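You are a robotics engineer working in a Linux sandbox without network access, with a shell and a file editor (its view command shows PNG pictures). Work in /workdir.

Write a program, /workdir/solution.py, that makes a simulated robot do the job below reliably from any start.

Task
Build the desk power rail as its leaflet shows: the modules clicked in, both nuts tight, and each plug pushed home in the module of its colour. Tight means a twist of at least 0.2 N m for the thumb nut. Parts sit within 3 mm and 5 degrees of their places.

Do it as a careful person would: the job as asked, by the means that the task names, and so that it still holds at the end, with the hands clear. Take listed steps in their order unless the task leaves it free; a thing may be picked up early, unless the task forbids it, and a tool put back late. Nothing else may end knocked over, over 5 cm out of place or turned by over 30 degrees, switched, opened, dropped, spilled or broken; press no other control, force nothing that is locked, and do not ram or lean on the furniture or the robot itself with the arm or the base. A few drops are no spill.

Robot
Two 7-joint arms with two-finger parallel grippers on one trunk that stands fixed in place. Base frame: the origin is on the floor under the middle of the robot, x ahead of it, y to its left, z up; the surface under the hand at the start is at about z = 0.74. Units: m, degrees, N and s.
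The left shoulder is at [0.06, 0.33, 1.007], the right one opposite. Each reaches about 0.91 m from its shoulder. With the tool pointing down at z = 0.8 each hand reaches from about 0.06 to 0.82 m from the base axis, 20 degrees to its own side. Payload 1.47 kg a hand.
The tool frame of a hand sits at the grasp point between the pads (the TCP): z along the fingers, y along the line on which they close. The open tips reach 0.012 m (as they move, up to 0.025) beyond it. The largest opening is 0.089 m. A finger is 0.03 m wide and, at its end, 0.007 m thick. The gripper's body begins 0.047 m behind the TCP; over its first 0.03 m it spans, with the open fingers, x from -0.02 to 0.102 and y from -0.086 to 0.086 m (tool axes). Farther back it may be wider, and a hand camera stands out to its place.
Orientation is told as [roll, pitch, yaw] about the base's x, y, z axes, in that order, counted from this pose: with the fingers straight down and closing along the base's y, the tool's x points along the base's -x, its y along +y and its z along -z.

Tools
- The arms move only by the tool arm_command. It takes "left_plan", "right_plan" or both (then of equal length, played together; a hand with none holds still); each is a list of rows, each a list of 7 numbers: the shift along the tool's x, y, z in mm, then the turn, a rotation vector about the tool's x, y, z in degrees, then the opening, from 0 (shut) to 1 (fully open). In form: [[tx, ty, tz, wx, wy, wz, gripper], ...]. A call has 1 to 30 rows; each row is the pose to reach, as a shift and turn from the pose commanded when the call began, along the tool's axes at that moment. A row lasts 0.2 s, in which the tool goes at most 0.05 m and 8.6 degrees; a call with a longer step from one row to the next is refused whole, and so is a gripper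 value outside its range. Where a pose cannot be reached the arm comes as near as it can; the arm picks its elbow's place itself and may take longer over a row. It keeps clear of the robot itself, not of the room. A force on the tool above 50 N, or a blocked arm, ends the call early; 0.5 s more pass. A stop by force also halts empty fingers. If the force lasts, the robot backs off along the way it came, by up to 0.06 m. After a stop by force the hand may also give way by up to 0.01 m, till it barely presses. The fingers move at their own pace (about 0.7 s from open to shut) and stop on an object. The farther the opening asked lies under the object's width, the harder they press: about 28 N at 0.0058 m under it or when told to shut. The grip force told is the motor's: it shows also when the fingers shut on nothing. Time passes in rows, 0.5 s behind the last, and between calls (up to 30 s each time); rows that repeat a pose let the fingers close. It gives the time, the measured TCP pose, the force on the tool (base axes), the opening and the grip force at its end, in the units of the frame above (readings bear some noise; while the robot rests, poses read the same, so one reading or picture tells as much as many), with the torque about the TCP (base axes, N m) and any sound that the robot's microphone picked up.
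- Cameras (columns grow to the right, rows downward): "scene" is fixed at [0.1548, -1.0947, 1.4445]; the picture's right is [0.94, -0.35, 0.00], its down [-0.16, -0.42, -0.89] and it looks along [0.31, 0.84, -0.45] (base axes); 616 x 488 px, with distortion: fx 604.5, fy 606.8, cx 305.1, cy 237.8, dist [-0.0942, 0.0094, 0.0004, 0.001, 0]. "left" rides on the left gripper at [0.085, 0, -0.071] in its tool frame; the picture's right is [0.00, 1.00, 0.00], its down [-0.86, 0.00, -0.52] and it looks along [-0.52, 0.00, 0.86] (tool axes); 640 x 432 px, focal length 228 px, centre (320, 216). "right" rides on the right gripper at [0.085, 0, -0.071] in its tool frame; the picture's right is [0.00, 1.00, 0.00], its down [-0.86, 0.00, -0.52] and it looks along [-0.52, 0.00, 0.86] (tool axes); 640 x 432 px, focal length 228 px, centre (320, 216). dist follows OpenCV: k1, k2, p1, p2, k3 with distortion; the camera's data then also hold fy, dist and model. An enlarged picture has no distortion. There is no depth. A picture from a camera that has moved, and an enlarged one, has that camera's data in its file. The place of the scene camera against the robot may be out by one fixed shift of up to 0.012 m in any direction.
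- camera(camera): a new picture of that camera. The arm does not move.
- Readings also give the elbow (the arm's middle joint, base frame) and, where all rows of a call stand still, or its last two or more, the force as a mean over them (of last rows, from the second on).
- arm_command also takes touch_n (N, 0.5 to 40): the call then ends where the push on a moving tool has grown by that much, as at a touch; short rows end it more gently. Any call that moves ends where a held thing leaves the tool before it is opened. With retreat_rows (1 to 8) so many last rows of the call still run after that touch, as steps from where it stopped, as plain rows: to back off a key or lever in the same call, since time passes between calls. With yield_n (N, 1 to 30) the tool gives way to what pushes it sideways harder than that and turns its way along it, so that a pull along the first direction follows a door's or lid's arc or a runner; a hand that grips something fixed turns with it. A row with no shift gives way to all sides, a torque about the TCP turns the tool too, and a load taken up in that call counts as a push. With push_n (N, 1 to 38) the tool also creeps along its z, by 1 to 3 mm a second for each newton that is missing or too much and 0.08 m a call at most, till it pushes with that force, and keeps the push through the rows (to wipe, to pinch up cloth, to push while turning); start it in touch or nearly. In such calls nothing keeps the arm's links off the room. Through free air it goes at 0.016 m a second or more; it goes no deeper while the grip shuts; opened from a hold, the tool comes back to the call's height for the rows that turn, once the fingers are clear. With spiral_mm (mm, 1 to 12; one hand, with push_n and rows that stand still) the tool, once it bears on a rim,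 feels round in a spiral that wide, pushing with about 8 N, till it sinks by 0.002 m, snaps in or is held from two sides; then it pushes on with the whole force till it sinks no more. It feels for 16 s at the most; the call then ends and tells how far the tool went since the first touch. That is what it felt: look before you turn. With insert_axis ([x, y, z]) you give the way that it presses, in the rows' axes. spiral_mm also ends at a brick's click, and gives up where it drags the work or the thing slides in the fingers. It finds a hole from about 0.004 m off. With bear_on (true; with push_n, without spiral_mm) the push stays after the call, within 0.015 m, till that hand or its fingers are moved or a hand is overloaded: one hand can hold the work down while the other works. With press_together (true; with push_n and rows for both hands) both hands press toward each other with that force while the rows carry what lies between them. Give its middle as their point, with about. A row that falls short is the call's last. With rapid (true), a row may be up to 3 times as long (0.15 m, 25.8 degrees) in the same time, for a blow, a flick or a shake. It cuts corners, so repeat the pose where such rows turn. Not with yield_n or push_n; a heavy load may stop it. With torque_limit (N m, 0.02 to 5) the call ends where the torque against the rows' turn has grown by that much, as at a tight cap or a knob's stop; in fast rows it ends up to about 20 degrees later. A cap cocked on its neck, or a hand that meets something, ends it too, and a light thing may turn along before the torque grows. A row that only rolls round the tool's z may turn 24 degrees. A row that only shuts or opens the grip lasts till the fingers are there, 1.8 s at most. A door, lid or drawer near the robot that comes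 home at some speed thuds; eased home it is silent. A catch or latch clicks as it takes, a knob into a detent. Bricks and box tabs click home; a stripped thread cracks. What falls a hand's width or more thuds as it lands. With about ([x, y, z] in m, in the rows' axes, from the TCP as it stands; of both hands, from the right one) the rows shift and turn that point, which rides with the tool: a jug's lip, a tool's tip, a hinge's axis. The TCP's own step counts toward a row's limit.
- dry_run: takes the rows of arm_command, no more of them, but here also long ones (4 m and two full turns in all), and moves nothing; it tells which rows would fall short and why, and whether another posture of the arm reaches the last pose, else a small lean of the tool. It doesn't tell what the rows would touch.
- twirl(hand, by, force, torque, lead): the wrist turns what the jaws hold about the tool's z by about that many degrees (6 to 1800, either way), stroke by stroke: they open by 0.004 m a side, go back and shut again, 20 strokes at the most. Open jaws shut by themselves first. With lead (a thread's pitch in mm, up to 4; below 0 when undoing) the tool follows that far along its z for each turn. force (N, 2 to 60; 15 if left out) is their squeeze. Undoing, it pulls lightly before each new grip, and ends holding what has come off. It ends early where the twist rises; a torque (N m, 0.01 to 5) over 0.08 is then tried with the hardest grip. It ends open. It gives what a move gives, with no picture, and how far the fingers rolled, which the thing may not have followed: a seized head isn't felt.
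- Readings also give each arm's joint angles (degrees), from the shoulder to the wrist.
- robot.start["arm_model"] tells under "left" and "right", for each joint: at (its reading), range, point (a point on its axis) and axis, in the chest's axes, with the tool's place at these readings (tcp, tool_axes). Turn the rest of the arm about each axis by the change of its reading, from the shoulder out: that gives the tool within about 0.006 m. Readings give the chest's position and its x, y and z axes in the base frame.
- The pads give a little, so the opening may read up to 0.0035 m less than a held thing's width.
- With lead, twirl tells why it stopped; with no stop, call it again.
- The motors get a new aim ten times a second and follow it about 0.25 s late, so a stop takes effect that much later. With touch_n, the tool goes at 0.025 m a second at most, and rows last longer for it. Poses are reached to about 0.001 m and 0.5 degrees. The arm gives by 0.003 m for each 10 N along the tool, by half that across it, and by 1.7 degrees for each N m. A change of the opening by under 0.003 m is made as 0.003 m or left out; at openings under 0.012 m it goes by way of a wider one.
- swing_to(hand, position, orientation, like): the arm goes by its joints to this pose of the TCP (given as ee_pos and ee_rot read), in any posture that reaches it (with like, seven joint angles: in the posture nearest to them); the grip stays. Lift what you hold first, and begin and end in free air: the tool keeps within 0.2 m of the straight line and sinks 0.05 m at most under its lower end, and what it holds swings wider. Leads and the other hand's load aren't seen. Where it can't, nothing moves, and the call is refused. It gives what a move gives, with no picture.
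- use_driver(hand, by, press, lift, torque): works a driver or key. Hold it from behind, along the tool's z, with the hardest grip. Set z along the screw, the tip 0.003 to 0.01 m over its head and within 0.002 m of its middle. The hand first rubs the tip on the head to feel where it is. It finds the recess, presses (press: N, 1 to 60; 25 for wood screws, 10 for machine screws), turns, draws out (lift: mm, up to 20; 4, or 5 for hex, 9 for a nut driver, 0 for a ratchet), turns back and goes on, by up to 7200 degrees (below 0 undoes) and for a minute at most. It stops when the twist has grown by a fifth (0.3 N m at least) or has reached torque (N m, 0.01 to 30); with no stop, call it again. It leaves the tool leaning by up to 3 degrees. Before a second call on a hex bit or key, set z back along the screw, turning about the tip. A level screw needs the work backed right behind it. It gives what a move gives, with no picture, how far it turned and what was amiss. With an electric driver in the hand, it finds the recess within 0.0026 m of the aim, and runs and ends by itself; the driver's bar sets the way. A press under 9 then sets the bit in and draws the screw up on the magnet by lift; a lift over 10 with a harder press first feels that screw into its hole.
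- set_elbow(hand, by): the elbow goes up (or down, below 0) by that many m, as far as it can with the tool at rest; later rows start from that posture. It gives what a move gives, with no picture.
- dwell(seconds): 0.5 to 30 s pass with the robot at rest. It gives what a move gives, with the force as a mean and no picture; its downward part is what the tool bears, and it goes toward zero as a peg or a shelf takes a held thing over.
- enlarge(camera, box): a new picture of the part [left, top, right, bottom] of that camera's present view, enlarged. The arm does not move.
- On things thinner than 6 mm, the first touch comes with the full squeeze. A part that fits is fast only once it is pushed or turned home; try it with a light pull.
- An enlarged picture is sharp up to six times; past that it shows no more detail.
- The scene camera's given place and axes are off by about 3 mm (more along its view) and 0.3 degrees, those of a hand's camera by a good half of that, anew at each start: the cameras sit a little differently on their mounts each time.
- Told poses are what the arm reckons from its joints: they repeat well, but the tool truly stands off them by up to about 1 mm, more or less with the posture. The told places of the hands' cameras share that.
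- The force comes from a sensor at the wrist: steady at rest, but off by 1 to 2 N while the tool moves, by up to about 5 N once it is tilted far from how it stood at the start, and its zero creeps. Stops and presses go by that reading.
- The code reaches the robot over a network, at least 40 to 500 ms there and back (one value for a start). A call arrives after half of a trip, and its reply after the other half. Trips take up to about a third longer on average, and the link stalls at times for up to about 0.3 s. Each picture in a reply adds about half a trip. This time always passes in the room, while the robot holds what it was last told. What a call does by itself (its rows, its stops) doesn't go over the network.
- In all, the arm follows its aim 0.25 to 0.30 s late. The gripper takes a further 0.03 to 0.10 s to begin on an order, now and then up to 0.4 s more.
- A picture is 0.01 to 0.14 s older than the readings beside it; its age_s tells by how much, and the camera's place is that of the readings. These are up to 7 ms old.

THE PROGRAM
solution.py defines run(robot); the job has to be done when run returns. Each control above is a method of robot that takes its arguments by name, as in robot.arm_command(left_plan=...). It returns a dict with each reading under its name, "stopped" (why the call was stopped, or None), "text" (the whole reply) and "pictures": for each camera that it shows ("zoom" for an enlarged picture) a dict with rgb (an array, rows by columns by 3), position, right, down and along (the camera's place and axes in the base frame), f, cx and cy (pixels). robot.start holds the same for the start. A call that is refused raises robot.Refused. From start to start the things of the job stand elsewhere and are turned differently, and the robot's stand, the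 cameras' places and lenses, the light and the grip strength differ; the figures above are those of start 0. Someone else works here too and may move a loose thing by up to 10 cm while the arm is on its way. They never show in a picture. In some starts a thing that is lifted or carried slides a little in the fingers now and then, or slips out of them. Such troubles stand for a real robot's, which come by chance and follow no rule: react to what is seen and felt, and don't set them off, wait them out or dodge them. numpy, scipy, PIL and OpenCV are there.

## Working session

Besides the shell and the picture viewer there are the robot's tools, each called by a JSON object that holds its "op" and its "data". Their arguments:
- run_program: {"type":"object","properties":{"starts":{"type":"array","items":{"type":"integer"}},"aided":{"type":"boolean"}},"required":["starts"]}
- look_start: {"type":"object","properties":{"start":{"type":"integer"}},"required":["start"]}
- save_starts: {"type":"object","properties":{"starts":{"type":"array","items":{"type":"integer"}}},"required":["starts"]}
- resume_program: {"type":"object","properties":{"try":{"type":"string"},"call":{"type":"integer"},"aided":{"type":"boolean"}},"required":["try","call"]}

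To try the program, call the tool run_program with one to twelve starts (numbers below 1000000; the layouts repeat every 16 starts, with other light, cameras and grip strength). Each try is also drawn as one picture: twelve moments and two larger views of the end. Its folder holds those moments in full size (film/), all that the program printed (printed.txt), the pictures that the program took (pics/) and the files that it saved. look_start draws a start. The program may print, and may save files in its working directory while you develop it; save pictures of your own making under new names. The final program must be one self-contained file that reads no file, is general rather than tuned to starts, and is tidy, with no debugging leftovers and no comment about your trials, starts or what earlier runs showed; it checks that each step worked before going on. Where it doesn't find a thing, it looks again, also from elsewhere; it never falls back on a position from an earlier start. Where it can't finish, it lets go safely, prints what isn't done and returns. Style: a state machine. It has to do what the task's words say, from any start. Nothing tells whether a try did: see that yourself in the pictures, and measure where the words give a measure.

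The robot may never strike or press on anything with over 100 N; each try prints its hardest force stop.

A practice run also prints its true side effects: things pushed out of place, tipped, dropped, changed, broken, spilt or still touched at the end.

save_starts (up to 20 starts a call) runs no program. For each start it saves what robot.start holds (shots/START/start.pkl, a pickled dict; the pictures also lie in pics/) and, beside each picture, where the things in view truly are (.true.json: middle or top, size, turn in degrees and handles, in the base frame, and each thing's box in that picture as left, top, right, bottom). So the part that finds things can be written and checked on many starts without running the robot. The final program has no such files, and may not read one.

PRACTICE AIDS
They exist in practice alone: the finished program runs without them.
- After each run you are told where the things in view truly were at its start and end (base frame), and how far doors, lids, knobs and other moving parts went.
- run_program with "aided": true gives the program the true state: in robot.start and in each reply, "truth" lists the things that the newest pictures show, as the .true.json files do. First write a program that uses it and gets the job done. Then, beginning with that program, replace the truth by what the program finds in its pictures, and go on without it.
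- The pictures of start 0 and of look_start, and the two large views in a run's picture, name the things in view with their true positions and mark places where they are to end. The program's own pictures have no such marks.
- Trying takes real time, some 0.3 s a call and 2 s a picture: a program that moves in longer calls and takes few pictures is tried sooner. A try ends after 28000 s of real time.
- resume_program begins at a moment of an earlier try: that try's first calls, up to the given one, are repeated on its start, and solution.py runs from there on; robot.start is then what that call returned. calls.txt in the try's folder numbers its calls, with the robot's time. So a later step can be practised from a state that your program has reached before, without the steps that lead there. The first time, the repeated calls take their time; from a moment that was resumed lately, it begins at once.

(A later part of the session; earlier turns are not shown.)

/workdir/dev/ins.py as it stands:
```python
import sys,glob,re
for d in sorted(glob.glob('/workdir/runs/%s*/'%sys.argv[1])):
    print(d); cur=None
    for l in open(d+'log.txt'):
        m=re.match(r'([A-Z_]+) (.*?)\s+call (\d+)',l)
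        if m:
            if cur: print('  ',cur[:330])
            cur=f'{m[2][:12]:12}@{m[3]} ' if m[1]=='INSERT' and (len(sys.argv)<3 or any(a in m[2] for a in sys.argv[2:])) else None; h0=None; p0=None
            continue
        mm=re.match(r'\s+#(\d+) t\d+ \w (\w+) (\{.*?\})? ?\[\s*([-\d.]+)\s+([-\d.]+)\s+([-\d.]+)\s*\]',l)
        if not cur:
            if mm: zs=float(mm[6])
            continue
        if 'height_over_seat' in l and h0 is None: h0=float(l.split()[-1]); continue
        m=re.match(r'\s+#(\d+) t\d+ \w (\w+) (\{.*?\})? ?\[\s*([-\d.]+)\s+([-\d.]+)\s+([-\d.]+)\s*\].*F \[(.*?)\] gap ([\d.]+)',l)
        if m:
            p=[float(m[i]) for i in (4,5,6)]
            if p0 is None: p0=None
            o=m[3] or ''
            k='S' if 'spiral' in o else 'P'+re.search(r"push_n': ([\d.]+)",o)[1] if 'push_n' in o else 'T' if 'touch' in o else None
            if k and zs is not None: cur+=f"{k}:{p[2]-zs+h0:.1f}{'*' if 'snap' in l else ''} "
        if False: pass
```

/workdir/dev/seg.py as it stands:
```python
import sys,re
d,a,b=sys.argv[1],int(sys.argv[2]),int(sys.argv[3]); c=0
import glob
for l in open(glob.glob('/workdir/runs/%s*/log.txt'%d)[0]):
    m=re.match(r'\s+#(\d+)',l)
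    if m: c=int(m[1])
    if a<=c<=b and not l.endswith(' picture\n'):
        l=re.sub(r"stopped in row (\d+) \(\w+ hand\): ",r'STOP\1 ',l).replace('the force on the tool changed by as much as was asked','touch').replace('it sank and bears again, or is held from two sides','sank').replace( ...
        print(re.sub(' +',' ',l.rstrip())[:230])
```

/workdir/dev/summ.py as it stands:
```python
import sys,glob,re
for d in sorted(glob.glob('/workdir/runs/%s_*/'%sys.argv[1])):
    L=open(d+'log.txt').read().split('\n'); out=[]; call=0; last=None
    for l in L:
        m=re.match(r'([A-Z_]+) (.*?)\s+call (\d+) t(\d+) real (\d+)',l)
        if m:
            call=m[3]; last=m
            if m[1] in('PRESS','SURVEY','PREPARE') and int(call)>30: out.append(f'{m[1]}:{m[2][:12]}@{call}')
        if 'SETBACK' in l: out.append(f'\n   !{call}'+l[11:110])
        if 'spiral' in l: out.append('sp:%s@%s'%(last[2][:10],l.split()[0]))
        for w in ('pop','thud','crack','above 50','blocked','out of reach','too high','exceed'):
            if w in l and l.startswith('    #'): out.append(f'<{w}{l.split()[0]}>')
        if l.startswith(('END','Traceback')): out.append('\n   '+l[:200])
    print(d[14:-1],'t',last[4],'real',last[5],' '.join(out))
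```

```bash
cd /workdir; python3 dev/summ.py 013; python3 dev/ins.py 013; python3 dev/seg.py 013 53 200 | cut -c1-200 | grep -v examine
```

```text
013_start33 t 437 real 504 
   !135 ALIGN red socket module the part slipped from the fingers SURVEY:red socket m@142 
   !165 PICK red socket module the red socket module has moved 
   !173 PICK red socket module the red socket module has moved 
   !183 PICK red socket module the red socket module has moved 
   END could not take the part: the red socket module has moved ['red socket module', 'blank module', 'usb module', 'phone module', 'network module', 'audio module', 'video module', 'first end block', 's
/workdir/runs/013_start33/
 #54 t135 l arm8 {T: 5} [529.9 54.7 806.7] [-0.3,0.4,-90.2] F [0.2,-1.4,-3.4] gap 44.9 J [29,26,1,110,-1,44,121] ['STOP8 touch']
 height_over_seat 6.6
 #55 t137 l arm5 {P: 8} [530.6 54.5 805.4] [-0.2,0.4,-90.2] F [-5.8,1.9,9.1] gap 44.9 J [29,26,1,110,-1,44,121]
 #56 t139 l arm5 {P: 15} [530.4 54.3 804.6] [0.0,0.2,-90.2] F [-6.3,2.5,14.7] gap 44.9 J [29,26,1,110,-1,44,121]
 height_over_seat 4.5
 #57 t141 l arm5 {P: 22} [530.4 54.2 801. ] [0.2,-0.1,-90.2] F [-7.9,4.2,21.0] gap 44.9 J [29,27,1,110,-1,43,121] ['heard: snap']
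 #58 t143 l arm5 {P: 2} [529.1 54.6 801. ] [0.3,0.0,-89.8] F [3.1,-3.0,1.3] gap 44.9 J [30,26,1,111,-1,42,121]
 #59 t145 l arm1 [529.3 54.7 801. ] [0.3,0.0,-89.8] F [0.3,0.1,-0.6] gap 52.7 J [29,26,1,111,-1,43,121]
 #60 t147 l arm6 [526.3 57. 841.4] [-0.1,0.3,-89.8] F [0.4,0.2,-0.5] gap 52.7 J [30,22,1,110,-1,48,121]
 #61 t148 l arm2 [528.6 54.3 844.5] [0.2,0.7,-89.8] F [-0.1,-0.1,-0.5] gap 52.7 J [30,22,1,109,-1,49,122]
VERIFY switch module call 61 t148 real 149
 #62 t152 l arm16 [465.7 133.2 887.8] [-0.2,15.2,179.8] F [0.1,0.1,-0.4] gap 52.7 J [23,-5,5,141,-13,31,38]
 #63 t154 l arm1 [465.7 133.2 887.7] [-0.2,15.1,179.8] F [0.1,0.2,-0.3] gap 88.7 J [23,-5,5,141,-13,31,38]
 #65 t158 l arm9 [465.5 -27.2 886.9] [-0.3,15.1,179.8] F [0.2,-0.1,-0.5] gap 88.7 J [32,12,13,119,-21,40,59]
 sight_rail 0.69 off [-0.8 0.5 -0.1] r[0. 0. 0.1]
 offset_from_seat [1.4 0.6 1.1] r[ 1.1 -0.7 0.1]
CHOOSE switch module call 66 t158 real 157
LOCATE first white socket module call 66 t158 real 157
 #67 t162 l arm12 [607. 221.3 880.4] [0.1,14.9,179.9] F [0.2,-0.2,-0.4] gap 88.7 J [8,14,4,120,-7,32,17]
 #69 t165 l arm9 [607.5 380.6 881.5] [0.1,14.9,179.9] F [0.2,-0.1,-0.4] gap 88.7 J [-6,12,1,122,3,31,-8]
 located [670.5 301.3 771.4] tilt 0 head -99 False
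PLAN first white socket module call 70 t165 real 165
 move first white socket module left final w45 lean 0>0 goal [529.3 7.4 762.3] r[ -0. -0. -89.9]
PICK first white socket module call 70 t165 real 167
 #71 t172 l arm17 [670.9 299.4 840.5] [-0.2,-0.1,80.9] F [0.2,0.1,-0.6] gap 58.8 J [-10,36,17,90,-12,56,-89]
 fit pick 0.72 moved [0. 0.2 0.1] 0.1 deg
 #73 t175 l arm4 [670.6 299.8 819.5] [-0.1,-0.1,80.9] F [0.1,0.0,-0.3] gap 58.8 J [-10,37,16,91,-12,53,-89]
 #74 t177 l arm6 {T: 5} [669.9 299.4 795.3] [-0.1,-0.1,81.0] F [0.2,0.2,-0.3] gap 58.8 J [-10,40,16,92,-13,50,-88]
 #75 t179 l arm1 [669.8 299.5 795.2] [-0.1,-0.1,81.0] F [0.1,0.2,-0.1] gap 44.9 J [-10,40,16,92,-13,50,-88]
 #76 t181 l arm5 [670.4 299.5 816.7] [-0.1,-0.1,81.0] F [0.6,0.2,-0.9] gap 44.9 J [-10,38,16,91,-12,53,-89]
ALIGN first white socket module call 76 t181 real 184
 #77 t187 l arm26 [529.7 5.5 847.8] [0.1,-0.3,90.2] F [0.2,0.0,-0.7] gap 44.9 J [15,29,22,101,-13,53,-46]
 held_pose 0.80 shift(tool) [-0.3 -0. -0.2] r[-0. -0.3 -0. ]
 sight_rail 0.71 off [-0.2 0.6 0.2] r[ 0. -0. 0.1]
 #79 t190 l arm3 [528.8 5. 835.8] [0.0,0.5,90.2] F [0.4,0.2,-0.5] gap 44.9 J [15,29,22,102,-13,51,-46]
 held_pose 0.82 shift(tool) [ 0.1 -0. -0.1] r[-0. -0.2 0. ]
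 sight_rail 0.67 off [0.2 0.6 0.1] r[ 0. -0. 0.]
 #81 t192 l arm2 [529.5 4.8 832.3] [0.0,0.5,90.2] F [0.3,0.2,-0.6] gap 44.9 J [15,30,22,102,-14,50,-46]
INSERT first white socket module call 81 t192 real 204
 height_over_seat 32.3
 #82 t194 l arm8 {T: 5} [529.2 4.4 803.3] [0.1,0.6,90.0] F [3.3,-2.2,-8.1] gap 44.9 J [16,32,21,103,-15,47,-46] ['STOP8 touch']
 height_over_seat 3.3
 #83 t196 l arm5 {P: 8} [529.6 4.6 800.7] [0.1,0.4,90.1] F [-2.1,2.5,6.2] gap 44.9 J [16,33,21,103,-15,47,-45] ['heard: snap']
 #84 t198 l arm5 {P: 15} [529.7 4.5 800.6] [0.1,0.5,90.1] F [-5.9,5.7,15.2] gap 44.9 J [16,33,21,103,-15,47,-46]
 height_over_seat 0.6
 #85 t200 l arm5 {P: 22} [529.7 4.6 800.5] [0.0,0.7,90.1] F [-6.0,5.9,22.1] gap 44.9 J [16,33,21,103,-15,46,-46]
 #86 t202 l arm5 {P: 2} [529.1 4.9 800.6] [-0.1,0.9,90.1] F [4.4,-3.8,1.1] gap 44.9 J [16,32,21,104,-15,46,-46]
 #87 t204 l arm1 [529.1 4.9 800.4] [-0.1,0.9,90.1] F [0.2,0.3,-0.3] gap 52.7 J [16,32,21,104,-15,46,-46]
 #88 t206 l arm6 [527. 7.3 843.1] [-0.1,0.2,90.1] F [0.2,0.1,-0.3] gap 52.7 J [15,28,23,103,-13,52,-47]
 #89 t207 l arm1 [528.2 5.9 844.2] [0.3,0.6,90.1] F [0.3,0.2,-0.2] gap 52.7 J [15,28,23,102,-13,52,-47]
VERIFY first white socket module call 89 t207 real 244
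 #90 t212 l arm16 [465.7 -72.3 886.5] [0.2,15.2,-179.9] F [0.0,0.1,-0.2] gap 52.7 J [41,18,7,111,-20,42,62]
 #91 t213 l arm1 [465.7 -72.4 886.2] [0.2,15.2,-179.9] F [0.1,0.2,-0.2] gap 88.7 J [41,18,7,111,-20,42,62]
 #93 t217 l arm9 [465.9 87.3 885.4] [-0.1,15.0,180.0] F [0.3,0.2,-0.1] gap 88.7 J [31,0,2,136,-15,33,45]
 sight_rail 0.61 off [-0.7 0.3 -0.3] r[ 0. -0.1 -0. ]
 offset_from_seat [1.5 0.1 0.7] r[ 0.4 -1.2 0. ]
CHOOSE first white socket module call 94 t217 real 254
LOCATE second white socket module call 94 t217 real 254
 #95 t220 l arm8 [393.1 37.4 881.5] [-0.1,15.0,179.9] F [0.2,0.0,-0.2] gap 88.7 J [36,-4,9,140,-18,34,58]
 #97 t224 l arm9 [393.4 197.3 880.7] [0.0,15.0,180.0] F [0.2,0.0,-0.1] gap 88.7 J [28,-23,-4,159,-15,31,36]
 located [457.7 118.1 771.7] tilt 0 head 167 False
PLAN second white socket module call 98 t224 real 261
 move second white socket module left final w45 lean 0>0 goal [529.1 -38.4 762.3] r[ -0. -0. -89.9]
PICK second white socket module call 98 t224 real 262
 #99 t228 l arm8 [456. 117.7 840.6] [0.3,0.1,166.8] F [0.2,-0.1,0.0] gap 58.8 J [34,7,-6,132,2,42,14]
 fit pick 0.65 moved [-0. 0.1 -0. ] 0.1 deg
 #101 t231 l arm4 [456.4 118.3 820.2] [0.2,-0.3,166.9] F [0.1,0.4,-0.4] gap 58.8 J [34,10,-6,132,2,39,13]
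 #102 t233 l arm6 {T: 5} [456.2 118.8 794.7] [0.1,-0.4,166.9] F [0.3,0.2,-0.1] gap 58.8 J [33,13,-5,133,2,35,13]
 #103 t235 l arm1 [456.3 118.8 795.1] [0.1,-0.4,166.9] F [0.2,0.2,0.0] gap 44.9 J [33,13,-5,133,2,35,13]
 #104 t237 l arm5 [456.7 118.2 817.5] [0.2,-0.4,166.9] F [0.4,-0.1,-0.6] gap 44.9 J [33,10,-5,132,2,38,14]
ALIGN second white socket module call 104 t237 real 277
 #105 t242 l arm21 [529.1 -40.4 847.4] [0.1,-0.2,-89.9] F [0.6,0.0,-0.4] gap 44.9 J [52,32,-16,94,11,55,122]
 held_pose 0.65 shift(tool) [ 0.7 -0. 6. ] r[ 0. -2.5 -0. ]
 sight_rail 0.67 off [ 0. -1.7 0.4] r[0. 0. 0.]
 #107 t244 l arm2 [528.9 -42.9 841.1] [0.1,2.5,-89.9] F [0.0,-0.2,-0.5] gap 44.9 J [53,34,-17,92,9,57,124]
 held_pose 0.73 shift(tool) [ 0.2 -0. -0. ] r[-0. -0.4 0. ]
 sight_rail 0.68 off [ 0.1 -1.5 0.5] r[-0. 0. -0.]
 #109 t247 l arm2 [529.1 -43.4 837.8] [0.0,3.1,-89.9] F [0.2,0.2,-0.4] gap 44.9 J [53,35,-17,91,9,57,124]
INSERT second white socket module call 109 t247 real 302
 height_over_seat 31.9
 #110 t250 l arm8 {T: 5} [529.2 -43.3 806.1] [0.0,3.2,-89.9] F [0.3,0.4,0.0] gap 44.9 J [53,38,-16,92,10,54,124] ['STOP8 touch']
 height_over_seat 0.2
 #111 t252 l arm5 {P: 8} [529.3 -43.4 806.1] [0.0,3.2,-89.9] F [-3.1,2.9,6.9] gap 44.9 J [53,38,-16,92,10,54,124] ['heard: snap']
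 #112 t254 l arm5 {P: 15} [529.4 -43.3 806.1] [0.0,3.0,-89.9] F [-4.9,4.5,14.3] gap 44.9 J [52,38,-16,92,10,53,123]
 height_over_seat 0.2
 #113 t256 l arm5 {P: 22} [529.4 -43.2 806. ] [0.0,2.8,-90.0] F [-6.4,6.1,21.6] gap 44.9 J [52,38,-16,92,10,53,123]
 #114 t258 l arm5 {P: 2} [528.8 -42.9 806.1] [0.4,2.5,-90.0] F [5.8,-3.6,0.8] gap 44.9 J [53,37,-16,93,10,52,123]
 #115 t259 l arm1 [529. -42.9 806. ] [0.2,2.4,-90.0] F [0.1,0.0,-0.1] gap 52.7 J [52,37,-16,93,10,52,123]
 #116 t262 l arm6 [526.6 -40.9 847.9] [-0.1,2.7,-90.0] F [0.1,0.1,0.0] gap 52.7 J [53,34,-17,92,9,58,124]
 #117 t263 l arm1 [527.2 -41.2 849.8] [0.1,3.2,-89.9] F [-0.3,-0.1,-0.2] gap 52.7 J [53,34,-17,91,8,58,124]
VERIFY second white socket module call 117 t263 real 339
 #118 t267 l arm18 [ 359.7 419.6 1000.7] [0.1,0.2,-179.9] F [0.1,0.3,-0.1] gap 52.7 J [34,-44,-39,140,-26,79,10]
 #119 t271 r arm14 [ 465.7 -118.4 885.4] [0.2,14.8,179.8] F [0.5,-0.1,-0.1] gap 88.7 J [-47,-13,77,139,10,31,23]
 #121 t274 r arm7 [ 466.2 -118.5 959.4] [0.1,15.1,179.8] F [0.5,-0.1,-0.1] gap 88.7 J [-34,-22,60,133,17,45,17]
 #122 t276 r arm3 [ 456.4 -118.9 959.3] [0.1,15.1,179.8] F [0.3,-0.1,0.1] gap 88.7 J [-32,-24,59,135,19,46,16]
 #123 t278 r swi0 [ 360.1 -420.3 1000.2] [0.1,0.1,179.9] F [-0.3,-0.4,0.1] gap 88.7 J [-17,-32,0,141,0,71,-16]
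 #124 t283 r arm18 [466. 41.4 886. ] [-0.1,14.8,179.8] F [0.6,-0.2,0.1] gap 88.7 J [6,19,42,116,-33,45,69]
 sight_rail 0.63 off [ 0.2 -0.2 0.1] r[ 0. -0.1 0. ]
 offset_from_seat [1.6 0.3 1. ] r[ 1.1 -0.7 0. ]
CHOOSE second white socket module call 125 t283 real 356
LOCATE red socket module call 125 t283 real 356
 #126 t286 r arm10 [631.2 68.9 880.6] [0.0,14.8,179.9] F [0.6,-0.2,0.3] gap 88.7 J [15,46,34,74,-39,58,57]
 #128 t290 r arm9 [630.8 -91.2 881.7] [0.0,15.1,179.9] F [0.5,-0.1,0.1] gap 88.7 J [-9,30,38,102,-36,45,47]
 located [696.3 -11.1 772. ] tilt 0 head -45 True
PLAN red socket module call 129 t290 real 363
 move red socket module right final w45 lean 0>0 goal [529.2 -84.5 762.3] r[ -0. -0. -89.9]
PICK red socket module call 129 t290 real 364
 #130 t298 r arm14 [701.3 -16.3 840.5] [-0.2,0.0,135.3] F [-0.2,-0.3,0.2] gap 58.8 J [17,66,26,39,-24,79,78]
 fit pick 0.68 moved [-0.2 0.1 -0.2] 0.3 deg
 #132 t300 r arm4 [701.1 -16. 820.7] [-0.2,0.0,135.3] F [0.0,-0.5,0.4] gap 58.8 J [17,66,26,41,-24,76,78]
 #133 t302 r arm6 {T: 5} [701. -15.6 795.3] [-0.1,0.0,135.3] F [-0.1,-0.3,0.2] gap 58.8 J [16,68,25,43,-24,73,79]
 #134 t305 r arm1 [700.9 -15.5 795.6] [-0.2,0.3,135.3] F [-0.1,-0.2,0.1] gap 44.9 J [16,67,25,44,-24,72,79]
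 #135 t307 r arm5 [701.1 -15.6 817.8] [-0.2,0.3,135.3] F [0.1,-0.2,-0.2] gap 44.9 J [17,66,25,42,-24,75,79]
ALIGN red socket module call 135 t307 real 383
 #136 t310 r arm15 [538.7 -88.3 846.8] [-0.1,0.1,92.5] F [0.2,-0.4,0.4] gap 37.1 J [3,23,26,111,-13,49,124] ['STOP14 the held thing left the tool']
 !!SETBACK ALIGN red socket module the part slipped from the fingers
RECOVER red socket module call 136 t310 real 389
 #137 t312 r arm6 [538.6 -88. 892.1] [-0.1,0.1,92.6] F [0.0,-0.2,0.3] gap 37.1 J [2,19,27,108,-10,56,122]
VERIFY red socket module call 137 t312 real 391
 #138 t317 r arm16 [ 465.4 -164.1 885.8] [0.0,14.9,-180.0] F [0.4,0.1,0.1] gap 37.1 J [-4,-8,29,144,-4,30,28]
 #139 t318 r arm1 [ 465.4 -164.7 885.3] [0.0,14.9,180.0] F [0.6,0.0,0.1] gap 88.7 J [-4,-8,28,144,-4,30,28]
 #141 t322 r arm9 [465.2 -4.9 885.2] [0.0,14.9,-180.0] F [0.4,-0.1,0.1] gap 88.7 J [5,11,37,124,-26,39,61]
 sight_rail 0.65 off [ 0.1 -0.2 -0. ] r[0. 0. 0.]
 offset_from_seat None
SURVEY red socket module call 142 t322 real 400
 #143 t327 r arm17 [ 587.5 -90.8 1010.7] [0.0,14.9,89.9] F [0.3,0.1,1.1] gap 88.7 J [14,29,23,72,-23,90,127]
 #145 t331 r arm9 [ 587.3 -231.2 1010.5] [0.0,15.0,89.9] F [0.2,-0.2,0.7] gap 88.7 J [1,16,18,91,-19,80,114]
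 #147 t334 r arm9 [ 587.2 -370.7 1010.9] [0.0,15.0,90.0] F [0.3,-0.2,0.6] gap 88.7 J [-9,10,12,98,-18,73,98]
 #149 t338 r arm9 [ 587.2 -500.8 1010.8] [0.0,15.0,90.0] F [0.2,-0.3,0.5] gap 88.7 J [-17,12,5,96,-17,69,84]
 #151 t342 r arm17 [ 359.8 -419.9 1000.4] [0.1,0.1,-179.8] F [0.1,-0.3,0.3] gap 88.7 J [-15,-32,-1,141,-1,71,-16]
 #152 t347 l arm18 [ 522.8 -35.1 1011.1] [0.0,15.1,-89.7] F [0.0,0.2,0.6] gap 52.7 J [49,34,-10,62,-6,94,130]
 #153 t349 l arm1 [ 522.6 -34.8 1010.7] [0.0,15.2,-89.8] F [-0.2,0.2,0.5] gap 88.7 J [49,34,-10,62,-6,94,130]
 #155 t352 l arm8 [ 589.8 61.8 1010.6] [0.0,15.1,-89.8] F [-0.3,0.0,0.0] gap 88.7 J [40,33,-13,65,-6,90,120]
 #157 t355 l arm9 [ 589. 201. 1010.1] [0.0,15.0,-89.9] F [-0.3,0.0,-0.1] gap 88.7 J [34,18,-17,88,-9,79,110]
 #159 t359 l arm9 [ 588.7 331.4 1010.2] [0.0,15.0,-89.9] F [-0.1,0.2,0.1] gap 88.7 J [25,12,-22,97,-11,73,98]
 survey [('red socket',[581,-58,781]),('blank modu',[458,-413,769]),('usb module',[747,-514,753]),('phone modu',[417,-359,753]),('network mo',[510,-341,772]),('audio modu',[509,-453,769]),('video modu
CHOOSE red socket module call 160 t359 real 434
LOCATE red socket module call 160 t359 real 434
 #161 t368 l arm17 [360.2 420. 999.6] [0.1,0.3,180.0] F [0.0,0.2,0.0] gap 88.7 J [24,-40,-32,140,-21,75,3]
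 #162 t372 r arm14 [ 518.3 -137.7 890.5] [0.0,15.2,179.8] F [0.2,-0.1,0.1] gap 88.7 J [-4,3,28,132,-14,32,36]
 #164 t375 r arm9 [517.7 22.4 890. ] [0.0,15.2,179.8] F [0.5,0.1,0.0] gap 88.7 J [13,20,30,110,-29,44,60]
 located [566.7 -57.9 780. ] tilt 90 head -89 False
PLAN red socket module call 165 t375 real 448
 move red socket module right transfer w45 lean 25>58 goal [382.4 66. 742.2] r[ -4.5 7.9 -119.8]
PICK red socket module call 165 t375 real 450
 #166 t382 r arm9 [578.2 -57.7 849. ] [0.2,-25.3,-179.0] F [-0.5,0.3,0.3] gap 58.8 J [8,56,31,58,-12,94,32]
 fit pick 0.19 moved [-0.4 -0.1 0.1] 0.0 deg
 !!SETBACK PICK red socket module the red socket module has moved
RECOVER red socket module call 167 t382 real 455
 #168 t385 r arm6 [577.8 -57.7 893.9] [0.2,-25.2,-179.0] F [-0.4,0.3,0.2] gap 58.8 J [9,54,31,53,-12,100,32]
CHOOSE red socket module call 168 t385 real 457
LOCATE red socket module call 168 t385 real 457
 #169 t388 r arm9 [ 495.6 -135.4 879. ] [0.1,15.0,179.9] F [0.4,0.0,0.1] gap 58.8 J [-8,1,34,136,-14,30,37]
 #170 t390 r arm1 [ 495.6 -135. 879. ] [0.1,15.0,180.0] F [0.3,0.0,-0.1] gap 88.7 J [-8,1,34,136,-14,30,37]
 #172 t393 r arm9 [495.5 25.9 878.6] [0.1,14.9,179.9] F [0.3,-0.2,0.1] gap 88.7 J [8,20,37,114,-33,43,65]
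 located [571.6 -61. 795.7] tilt 89 head 90 False
PLAN red socket module call 173 t393 real 467
 move red socket module right transfer w45 lean 49>25 goal [387.3 -36.7 745. ] r[-13.6 -7.9 59.6]
PICK red socket module call 173 t393 real 468
 #174 t404 r arm26 [555.4 -53.3 864.6] [18.5,-43.0,-25.2] F [1.7,1.2,-1.1] gap 58.8 J [0,17,33,126,-100,29,-44]
 #175 t407 r arm7 [561.6 -62.1 851.7] [1.1,-49.3,-0.4] F [1.9,1.2,-1.0] gap 58.8 J [2,19,31,127,-110,31,-53]
 fit pick 0.18 moved [-0.5 0.8 -0.2] 0.2 deg
 !!SETBACK PICK red socket module the red socket module has moved
RECOVER red socket module call 176 t407 real 478
 #177 t410 r arm6 [561.3 -62.6 897.1] [1.2,-49.3,-0.5] F [2.0,1.3,-1.1] gap 58.8 J [0,12,32,128,-100,27,-62]
CHOOSE red socket module call 177 t410 real 480
LOCATE red socket module call 177 t410 real 480
 #178 t416 r arm26 [ 514.1 -111.7 907.4] [5.5,17.5,-161.5] F [0.5,0.3,-0.2] gap 58.8 J [-4,1,31,132,-17,32,23]
 #179 t418 r arm4 [ 508.3 -117.5 907.2] [0.1,15.2,-180.0] F [0.5,0.1,0.2] gap 58.8 J [-4,1,31,130,-13,36,37]
 #180 t419 r arm1 [ 508.4 -117.7 907.4] [0.1,15.2,-180.0] F [0.5,0.0,0.1] gap 88.7 J [-4,1,31,130,-13,36,37]
 #182 t422 r arm9 [509.2 42.2 907.6] [0.1,15.2,-180.0] F [0.4,-0.1,-0.1] gap 88.7 J [10,21,36,107,-31,48,63]
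 located [572.3 -57.1 782.5] tilt 86 head 90 False
PLAN red socket module call 183 t422 real 493
 move red socket module right transfer w45 lean 26>45 goal [385.8 62. 745. ] r[-14.7 -3.9 29.8]
PICK red socket module call 183 t422 real 495
 #184 t433 r arm23 [559.2 -45.3 855.2] [8.8,-23.0,-21.3] F [0.4,0.6,0.2] gap 58.8 J [-14,26,49,118,-61,36,-84]
 #185 t434 r arm4 [565.9 -56.2 848.8] [-0.5,-25.9,0.6] F [0.6,0.3,-0.4] gap 58.8 J [-17,28,51,118,-66,36,-101]
 fit pick 0.09 moved [ 0.2 -0.4 0.1] 0.0 deg
 !!SETBACK PICK red socket module the red socket module has moved
RECOVER red socket module call 186 t434 real 503
 #187 t437 r arm6 [565.8 -56.5 894. ] [-0.5,-25.9,0.5] F [0.8,0.4,-0.5] gap 58.8 J [-21,23,56,118,-57,38,-108]
FINISH red socket module call 187 t437 real 504
 #188 t443 r arm25 [ 381. -383.5 989.2] [0.5,2.5,-161.7] F [0.0,0.0,-0.1] gap 58.8 J [-57,-41,38,141,26,73,-52]
 #189 t445 r arm4 [ 360.2 -420.8 1000.2] [0.1,-0.1,180.0] F [0.0,0.2,-0.1] gap 58.8 J [-64,-42,37,140,24,77,-40]
END could not take the part: the red socket module has moved ['red socket module','blank module','usb module','phone module','network module','audio module','video module','first end block','second enTraceback (most recent call last):
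  File "/workdir/dev/ins.py", line 21, in <module>
    if k and zs is not None: cur+=f"{k}:{p[2]-zs+h0:.1f}{'*' if 'snap' in l else ''} "
             ^^
NameError: name 'zs' is not defined
```

```bash
cd /workdir && cat dev/show.py dev/lib.py; grep -n "examine" runs/013_start33/log.txt | tail -12; python3 dev/show.py 013_start33 163 165 "red socket"
```

```text
exec(open('/workdir/dev/lib.py').read())
d=glob.glob('/workdir/runs/%s*/'%sys.argv[1])[0]
ns=[int(a) for a in sys.argv[2:] if a.isdigit()]
names=[a for a in sys.argv[2:] if not a.isdigit()]
fs=sorted(glob.glob(d+'p*.pkl'))
pics=[]
for n in ns:
    f=min(fs,key=lambda f:abs(int(f[-8:-4])-n)); p=load(f); pics.append(p)
    for t in p.extra or []:
        if any(a in t['name'] for a in names): print(f[-9:-4],t)
sheet('show',[p.rgb for p in pics],cols=min(len(pics),2 if len(pics)<=4 else 3),scale=1.0 if len(pics)<=4 else 0.7,labels=[p.name[-9:-4] for p in pics])
import pickle,time,glob,sys,os
for f in sorted(glob.glob('/workdir/src/[a-i]_*.py')): exec(compile(open(f).read(),f,'exec'))
np.set_printoptions(precision=4,suppress=True,linewidth=200)
def load(fn):
    d=pickle.load(open(fn if fn.endswith('.pkl') else fn+'.pkl','rb'))
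    if 'png' in d: d['rgb']=cv2.imdecode(np.frombuffer(d['png'],np.uint8),1)[:,:,::-1].copy()
    if 'camera' not in d:
        d['camera']=pose(d['position'],Rotation.from_matrix(np.array([d['right'],d['down'],d['along']]).T).as_matrix()); d['tool']=d['camera']@inverse(NOMINAL_MOUNT); d['gap']=FULL_GAP
    p=Picture(d,d['camera'],d['tool'],d['gap']); p.extra=d.get('extra'); p.name=fn
    return p
def sheet(out,ims,cols=3,scale=1.0,gain=1.0,labels=None):
    o=[]
    for i,im in enumerate(ims):
        im=np.clip(im[:,:,::-1]*gain,0,255).astype('uint8')
        if scale!=1: im=cv2.resize(im,None,fx=scale,fy=scale,interpolation=cv2.INTER_AREA if scale<1 else cv2.INTER_CUBIC)
        im=np.ascontiguousarray(im)
        if labels: cv2.putText(im,str(labels[i]),(4,14),0,0.45,(0,255,255),1)
        o.append(im)
    H=max(i.shape[0] for i in o);W=max(i.shape[1] for i in o)
    o=[cv2.copyMakeBorder(i,0,H-i.shape[0],0,W-i.shape[1],0) for i in o]
    while len(o)%cols: o.append(np.zeros_like(o[0]))
    cv2.imwrite('/workdir/view/'+out+'.png',np.vstack([np.hstack(o[i:i+cols]) for i in range(0,len(o),cols)]))
def overlay(pic,items,up=1,gain=1.0,screens=no_screens):
    im=np.clip(pic.rgb*gain,0,255).astype('uint8')
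    if up!=1: im=cv2.resize(im,None,fx=up,fy=up,interpolation=cv2.INTER_CUBIC)
    for shape,T in items:
        l=visible_edges(shape,T,pic,screens)
        if not len(l): continue
        m,s,w,ln=measure(l,T,pic,0.6*MM)
        for uv,mm,ss in zip(pic.project(apply(T,l[:,:3])),m,s):
            ok=ss*np.exp(-(mm/0.36/MM)**2)
            cv2.circle(im,tuple(np.round(((uv+0.5)*up-0.5)*16).astype(int)),20,(0,255,255) if ok>0.3 else (255,0,255),-1,cv2.LINE_AA,4)
    return im
def all_lines(shape,eye):
    h=shape.hides; shape.hides=lambda e,p,g=0: np.zeros(len(p),bool)
    l=shape.edges(eye); shape.hides=h
    return l
def bundle(make,par,free,inst,reaches=(1.2,0.8,0.6,0.5,0.5,0.4,0.4),screens=no_screens,verbose=True,psig=3.0):
    """inst: list of dict(pics,T,leeway,prior)"""
    par=dict(par); par0=dict(par)
    for reach in np.array(reaches)*MM:
        sh=make(**par); pert=[make(**{**par,k:par[k]+1e-4}) for k in free]
        H=np.eye(len(free))/psig**2; g=np.array([par0[k]-par[k] for k in free])/psig**2; back=[]; sc=[]
        for I in inst:
            T=I['T']; Js=[];Ms=[];Ws=[];F=[]
            for p in I['pics']:
                eye=apply(inverse(T),p.eye); L=all_lines(sh,eye)
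                P=apply(T,L[:,:3]); uv=p.project(P)
                keep=~sh.hides(eye,L[:,:3])&((uv>4)&(uv<p.size-5)).all(1)
                for s,S,m in screens(p): keep&=~s.hides(apply(inverse(S),p.eye),apply(inverse(S),P),m)
                if keep.sum()<3: continue
                miss,st,ways,ln=measure(L[keep],T,p,reach)
                D=[]
                for q in pert:
                    L2=all_lines(q,eye)
                    D.append((((L2[keep,:3]-L[keep,:3])@T[:3,:3].T)*ways).sum(1)/1e-4 if len(L2)==len(L) else np.zeros(keep.sum()))
                lev=(L[keep,:3]-sh.middle)@T[:3,:3].T
                Js.append(np.column_stack([ways,np.cross(lev,ways)]+D)); Ms.append(miss); Ws.append(ln*st/(1+(miss/(0.5*reach))**2)**2/(1.5*reach)**2)
                F.append((st*np.exp(-(miss/0.36/MM)**2)@ln/ln.sum()))
            J=np.vstack(Js);M=np.concatenate(Ms);W=np.concatenate(Ws); I['score']=np.mean(F)
            A=(J.T*W)@J; b=(J.T*W)@M
            lw=np.array(I.get('leeway',[20]*3+[40]*3))*np.repeat([MM,np.pi/180],3); S=I.get('prior',T)
            drift=np.concatenate([apply(S,sh.middle)-apply(T,sh.middle),np.radians(rotvec(S[:3,:3]@T[:3,:3].T))])
            A[:6,:6]+=np.diag(1/lw**2); b[:6]+=drift/lw**2
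            Ai=np.linalg.inv(A[:6,:6]); H+=A[6:,6:]-A[6:,:6]@Ai@A[:6,6:]; g+=b[6:]-A[6:,:6]@Ai@b[:6]; back.append((Ai,A[:6,6:],b[:6]))
        d=np.linalg.solve(H,g)
        for k,x in zip(free,d): par[k]+=x
        for I,(Ai,B,b) in zip(inst,back):
            step=Ai@(b-B@d); T=I['T']; R=Rotation.from_rotvec(step[3:]).as_matrix()@T[:3,:3]
            I['T']=pose(apply(T,sh.middle)+step[:3]-R@sh.middle,R)
    if verbose: print({k:(round(float(par[k]),2),round(float(s),2)) for k,s in zip(free,np.sqrt(np.diag(np.linalg.inv(H))))},'score %.2f'%np.mean([I['score'] for I in inst]))
    return par
RUNS=sorted(glob.glob('/workdir/runs/00[67]_*/'))
def finger_marks(px=15,pz=11,bx=16.3,bt=6.4,cz=10.6,py=0,g=44.4):
    m=[]
    for s in (-1,1):
        P=lambda x,y,z: np.array([x,s*(g+y),z])*MM
        m+=[stroke(P(bx,bt,-2),P(bx,bt,8),0.5*MM),stroke(P(15.3,2.8,cz),P(15.3,5.4,cz),0.15*MM),
            stroke(P(-11,py,pz),P(11,py,pz),1.0*MM),stroke(P(-px,py,-8),P(-px,py,7),0.8*MM)]
    return Shape([box(1,1,(-60,-59))],marks=m,bare=True)
_mounts={}
def mount_of(d,h):
    if (d,h) not in _mounts:
        pics=[load(d+f'fing_{h}_{k}') for k in 'ab']
        for p in pics: p.camera=NOMINAL_MOUNT
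        T,s=max((fit(finger_marks(),pose(NOMINAL_MOUNT[:3,2]*k*MM),pics,WIDE+FINE,leeway=[5,5,5,.15,.15,.15]) for k in (-3,0,3)),key=lambda x:x[1])
        _mounts[d,h]=(inverse(T)@NOMINAL_MOUNT,T,s,pics)
    return _mounts[d,h]
def cload(f):
    p=load(f); h='left' if 'left' in os.path.basename(f) else 'right'
    p.camera=p.tool@mount_of(os.path.dirname(f)+'/',h)[0]; p.hand=h
    return p
def truth_of(d):
    return pickle.load(open(d+'truth.pkl','rb'))
def rail_truth(d):
    c=[t for t in truth_of(d) if t['name']=='red charger'][0]['centre']
    return pose([c[0]-0.18,c[1]-0.3,0.758],turn(Z,-90))
def ortho(p,T,xr,yr,z,res=0.25,grid=10):
    xs=np.arange(xr[0],xr[1],res); ys=np.arange(yr[1],yr[0],-res)
    G=np.stack(list(np.meshgrid(xs,ys))+[np.full((len(ys),len(xs)),z)],-1)*MM
    im=cv2.remap(p.rgb,p.project(apply(T,G)).astype(np.float32),None,cv2.INTER_CUBIC)
    if grid:
        for x in range(int(np.ceil(xr[0]/grid))*grid,int(xr[1]),grid):
            u=int(round((x-xr[0])/res)); cv2.line(im,(u,0),(u,8),(0,255,255)); cv2.putText(im,str(x),(u-10,20),0,0.35,(0,255,255))
        for y in range(int(np.ceil(yr[0]/grid))*grid,int(yr[1]),grid):
            v=int(round((yr[1]-y)/res)); cv2.line(im,(0,v),(8,v),(0,255,255)); cv2.putText(im,str(y),(10,v+4),0,0.35,(0,255,255))
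    return im
def tri(obs):
    A=np.zeros((3,3));b=np.zeros(3)
    for p,uv in obs:
        r=unit(p.rays(np.array(uv,float))); P=np.eye(3)-np.outer(r,r); A+=P; b+=P@p.eye
    x=np.linalg.solve(A,b)
    return x,[np.round(p.project(x)-uv,1) for p,uv in obs]
def board_points():
    g=lambda xr,yr: [[x,y,0] for x in np.arange(*xr,8) for y in np.arange(*yr,8)]
    return np.array(g((-380,380),(-70,-42))+g((-380,380),(42,64))+g((-100,380),(130,235))+g((-380,-215),(-42,140))+g((215,380),(-42,140)))*MM
_bal={}
def bload(f):
    p=cload(f); d=os.path.dirname(f)+'/'
    if (d,p.hand) not in _bal:
        c=np.vstack([sample(cload(g),apply(rail_truth(d),board_points())) for g in glob.glob(d+f'survey_{p.hand}*')])
        _bal[d,p.hand]=np.median(tones(c,0)[1],0)-BOARD_TINT
    p.balance=_bal[d,p.hand]
    return p
def part_named(n):
    return [p for p in leaflet_parts() if p.name.endswith(n)][0]
def levels_at(T,place):
    l=apply(inverse(T),place)[:2]; out=np.max(np.maximum(BOARD.bounds[0,:2]-l,l-BOARD.bounds[1,:2]))
    return [0.758+z*MM for z,ok in ((TABLE,out>-0.035),(0,out<0.02)) if ok]
_load=load
def load(fn):
    p=_load(fn); d=pickle.load(open(fn if fn.endswith('.pkl') else fn+'.pkl','rb'))
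    if 'balance' in d: p.balance=np.array(d['balance'])
    return p
def snap(f):
    s=pickle.load(open(f,'rb')); b=Bench(); b.rail=s['rail']
    for p,d in zip(b.parts,s['parts']): vars(p).update(d)
    return s,b
def pics_after(d,call,upto):
    return [f for f in sorted(glob.glob(d+'p*.pkl')) if call<int(f[-8:-4])<=upto]
def states(d):
    out=[]
    for l in open(d+'log.txt'):
        import re
        m=re.match(r'([A-Z_]+) (.*?)\s+call (\d+)',l)
        if m: out.append((m[1],m[2],int(m[3])))
    return [(a,b,c,(out[i+1][2] if i+1<len(out) else 99999)) for i,(a,b,c) in enumerate(out)]
def true_near(p,part,place):
    key=part.name.replace('first ','').replace('second ','')
    c=[t for t in p.extra or [] if key in t['name']]
    return min(c,key=lambda t:np.linalg.norm(t['centre']-place)) if c else None
def true_rail(p,b):
    """rail origin from the truth of seated modules and plugs in the holder"""
    est=[]
    for q in b.parts:
        if q.kind=='module' and q.placed: off=q.seat[:3,3]
        elif q.kind=='plug' and not q.placed: off=np.array([q.stand,HOLDER_Y,0])*MM
        else: continue
        off=turn(Z,-90)@off; t=true_near(p,q,b.rail[:3,3]+off)
        if t is not None and np.linalg.norm((t['centre']-off-b.rail[:3,3])[:2])<0.006 and t['tilt']<4: est.append((t['centre']-off)[:2])
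    return pose([*np.mean(est,0),0.758],turn(Z,-90)) if est else None
27:  examine first white socket module 0.61 [670.5 301.3 771.4] tilt 0
75:  examine second white socket module 0.61 [457.7 118.1 771.7] tilt 0
126:  examine red socket module 0.53 [696.3 -11.1 772. ] tilt 0
170:  examine red socket module 0.46 [581.3 -57.7 781.1] tilt 69
179:  examine red socket module 0.38 [566.7 -57.9 780. ] tilt 90
197:  examine red socket module 0.31 [571.6 -61.  795.7] tilt 89
217:  examine red socket module 0.31 [572.3 -57.1 782.5] tilt 86
p0163 {'name': 'red socket module', 'centre': [0.582, -0.057, 0.783], 'size': [0.045, 0.045, 0.028], 'yaw': -89.0, 'tilt': 69, 'foot_top_z': [0.757, 0.809]}
p0165 {'name': 'red socket module', 'centre': [0.582, -0.057, 0.783], 'size': [0.045, 0.045, 0.028], 'yaw': -89.0, 'tilt': 69, 'foot_top_z': [0.757, 0.809]}
```

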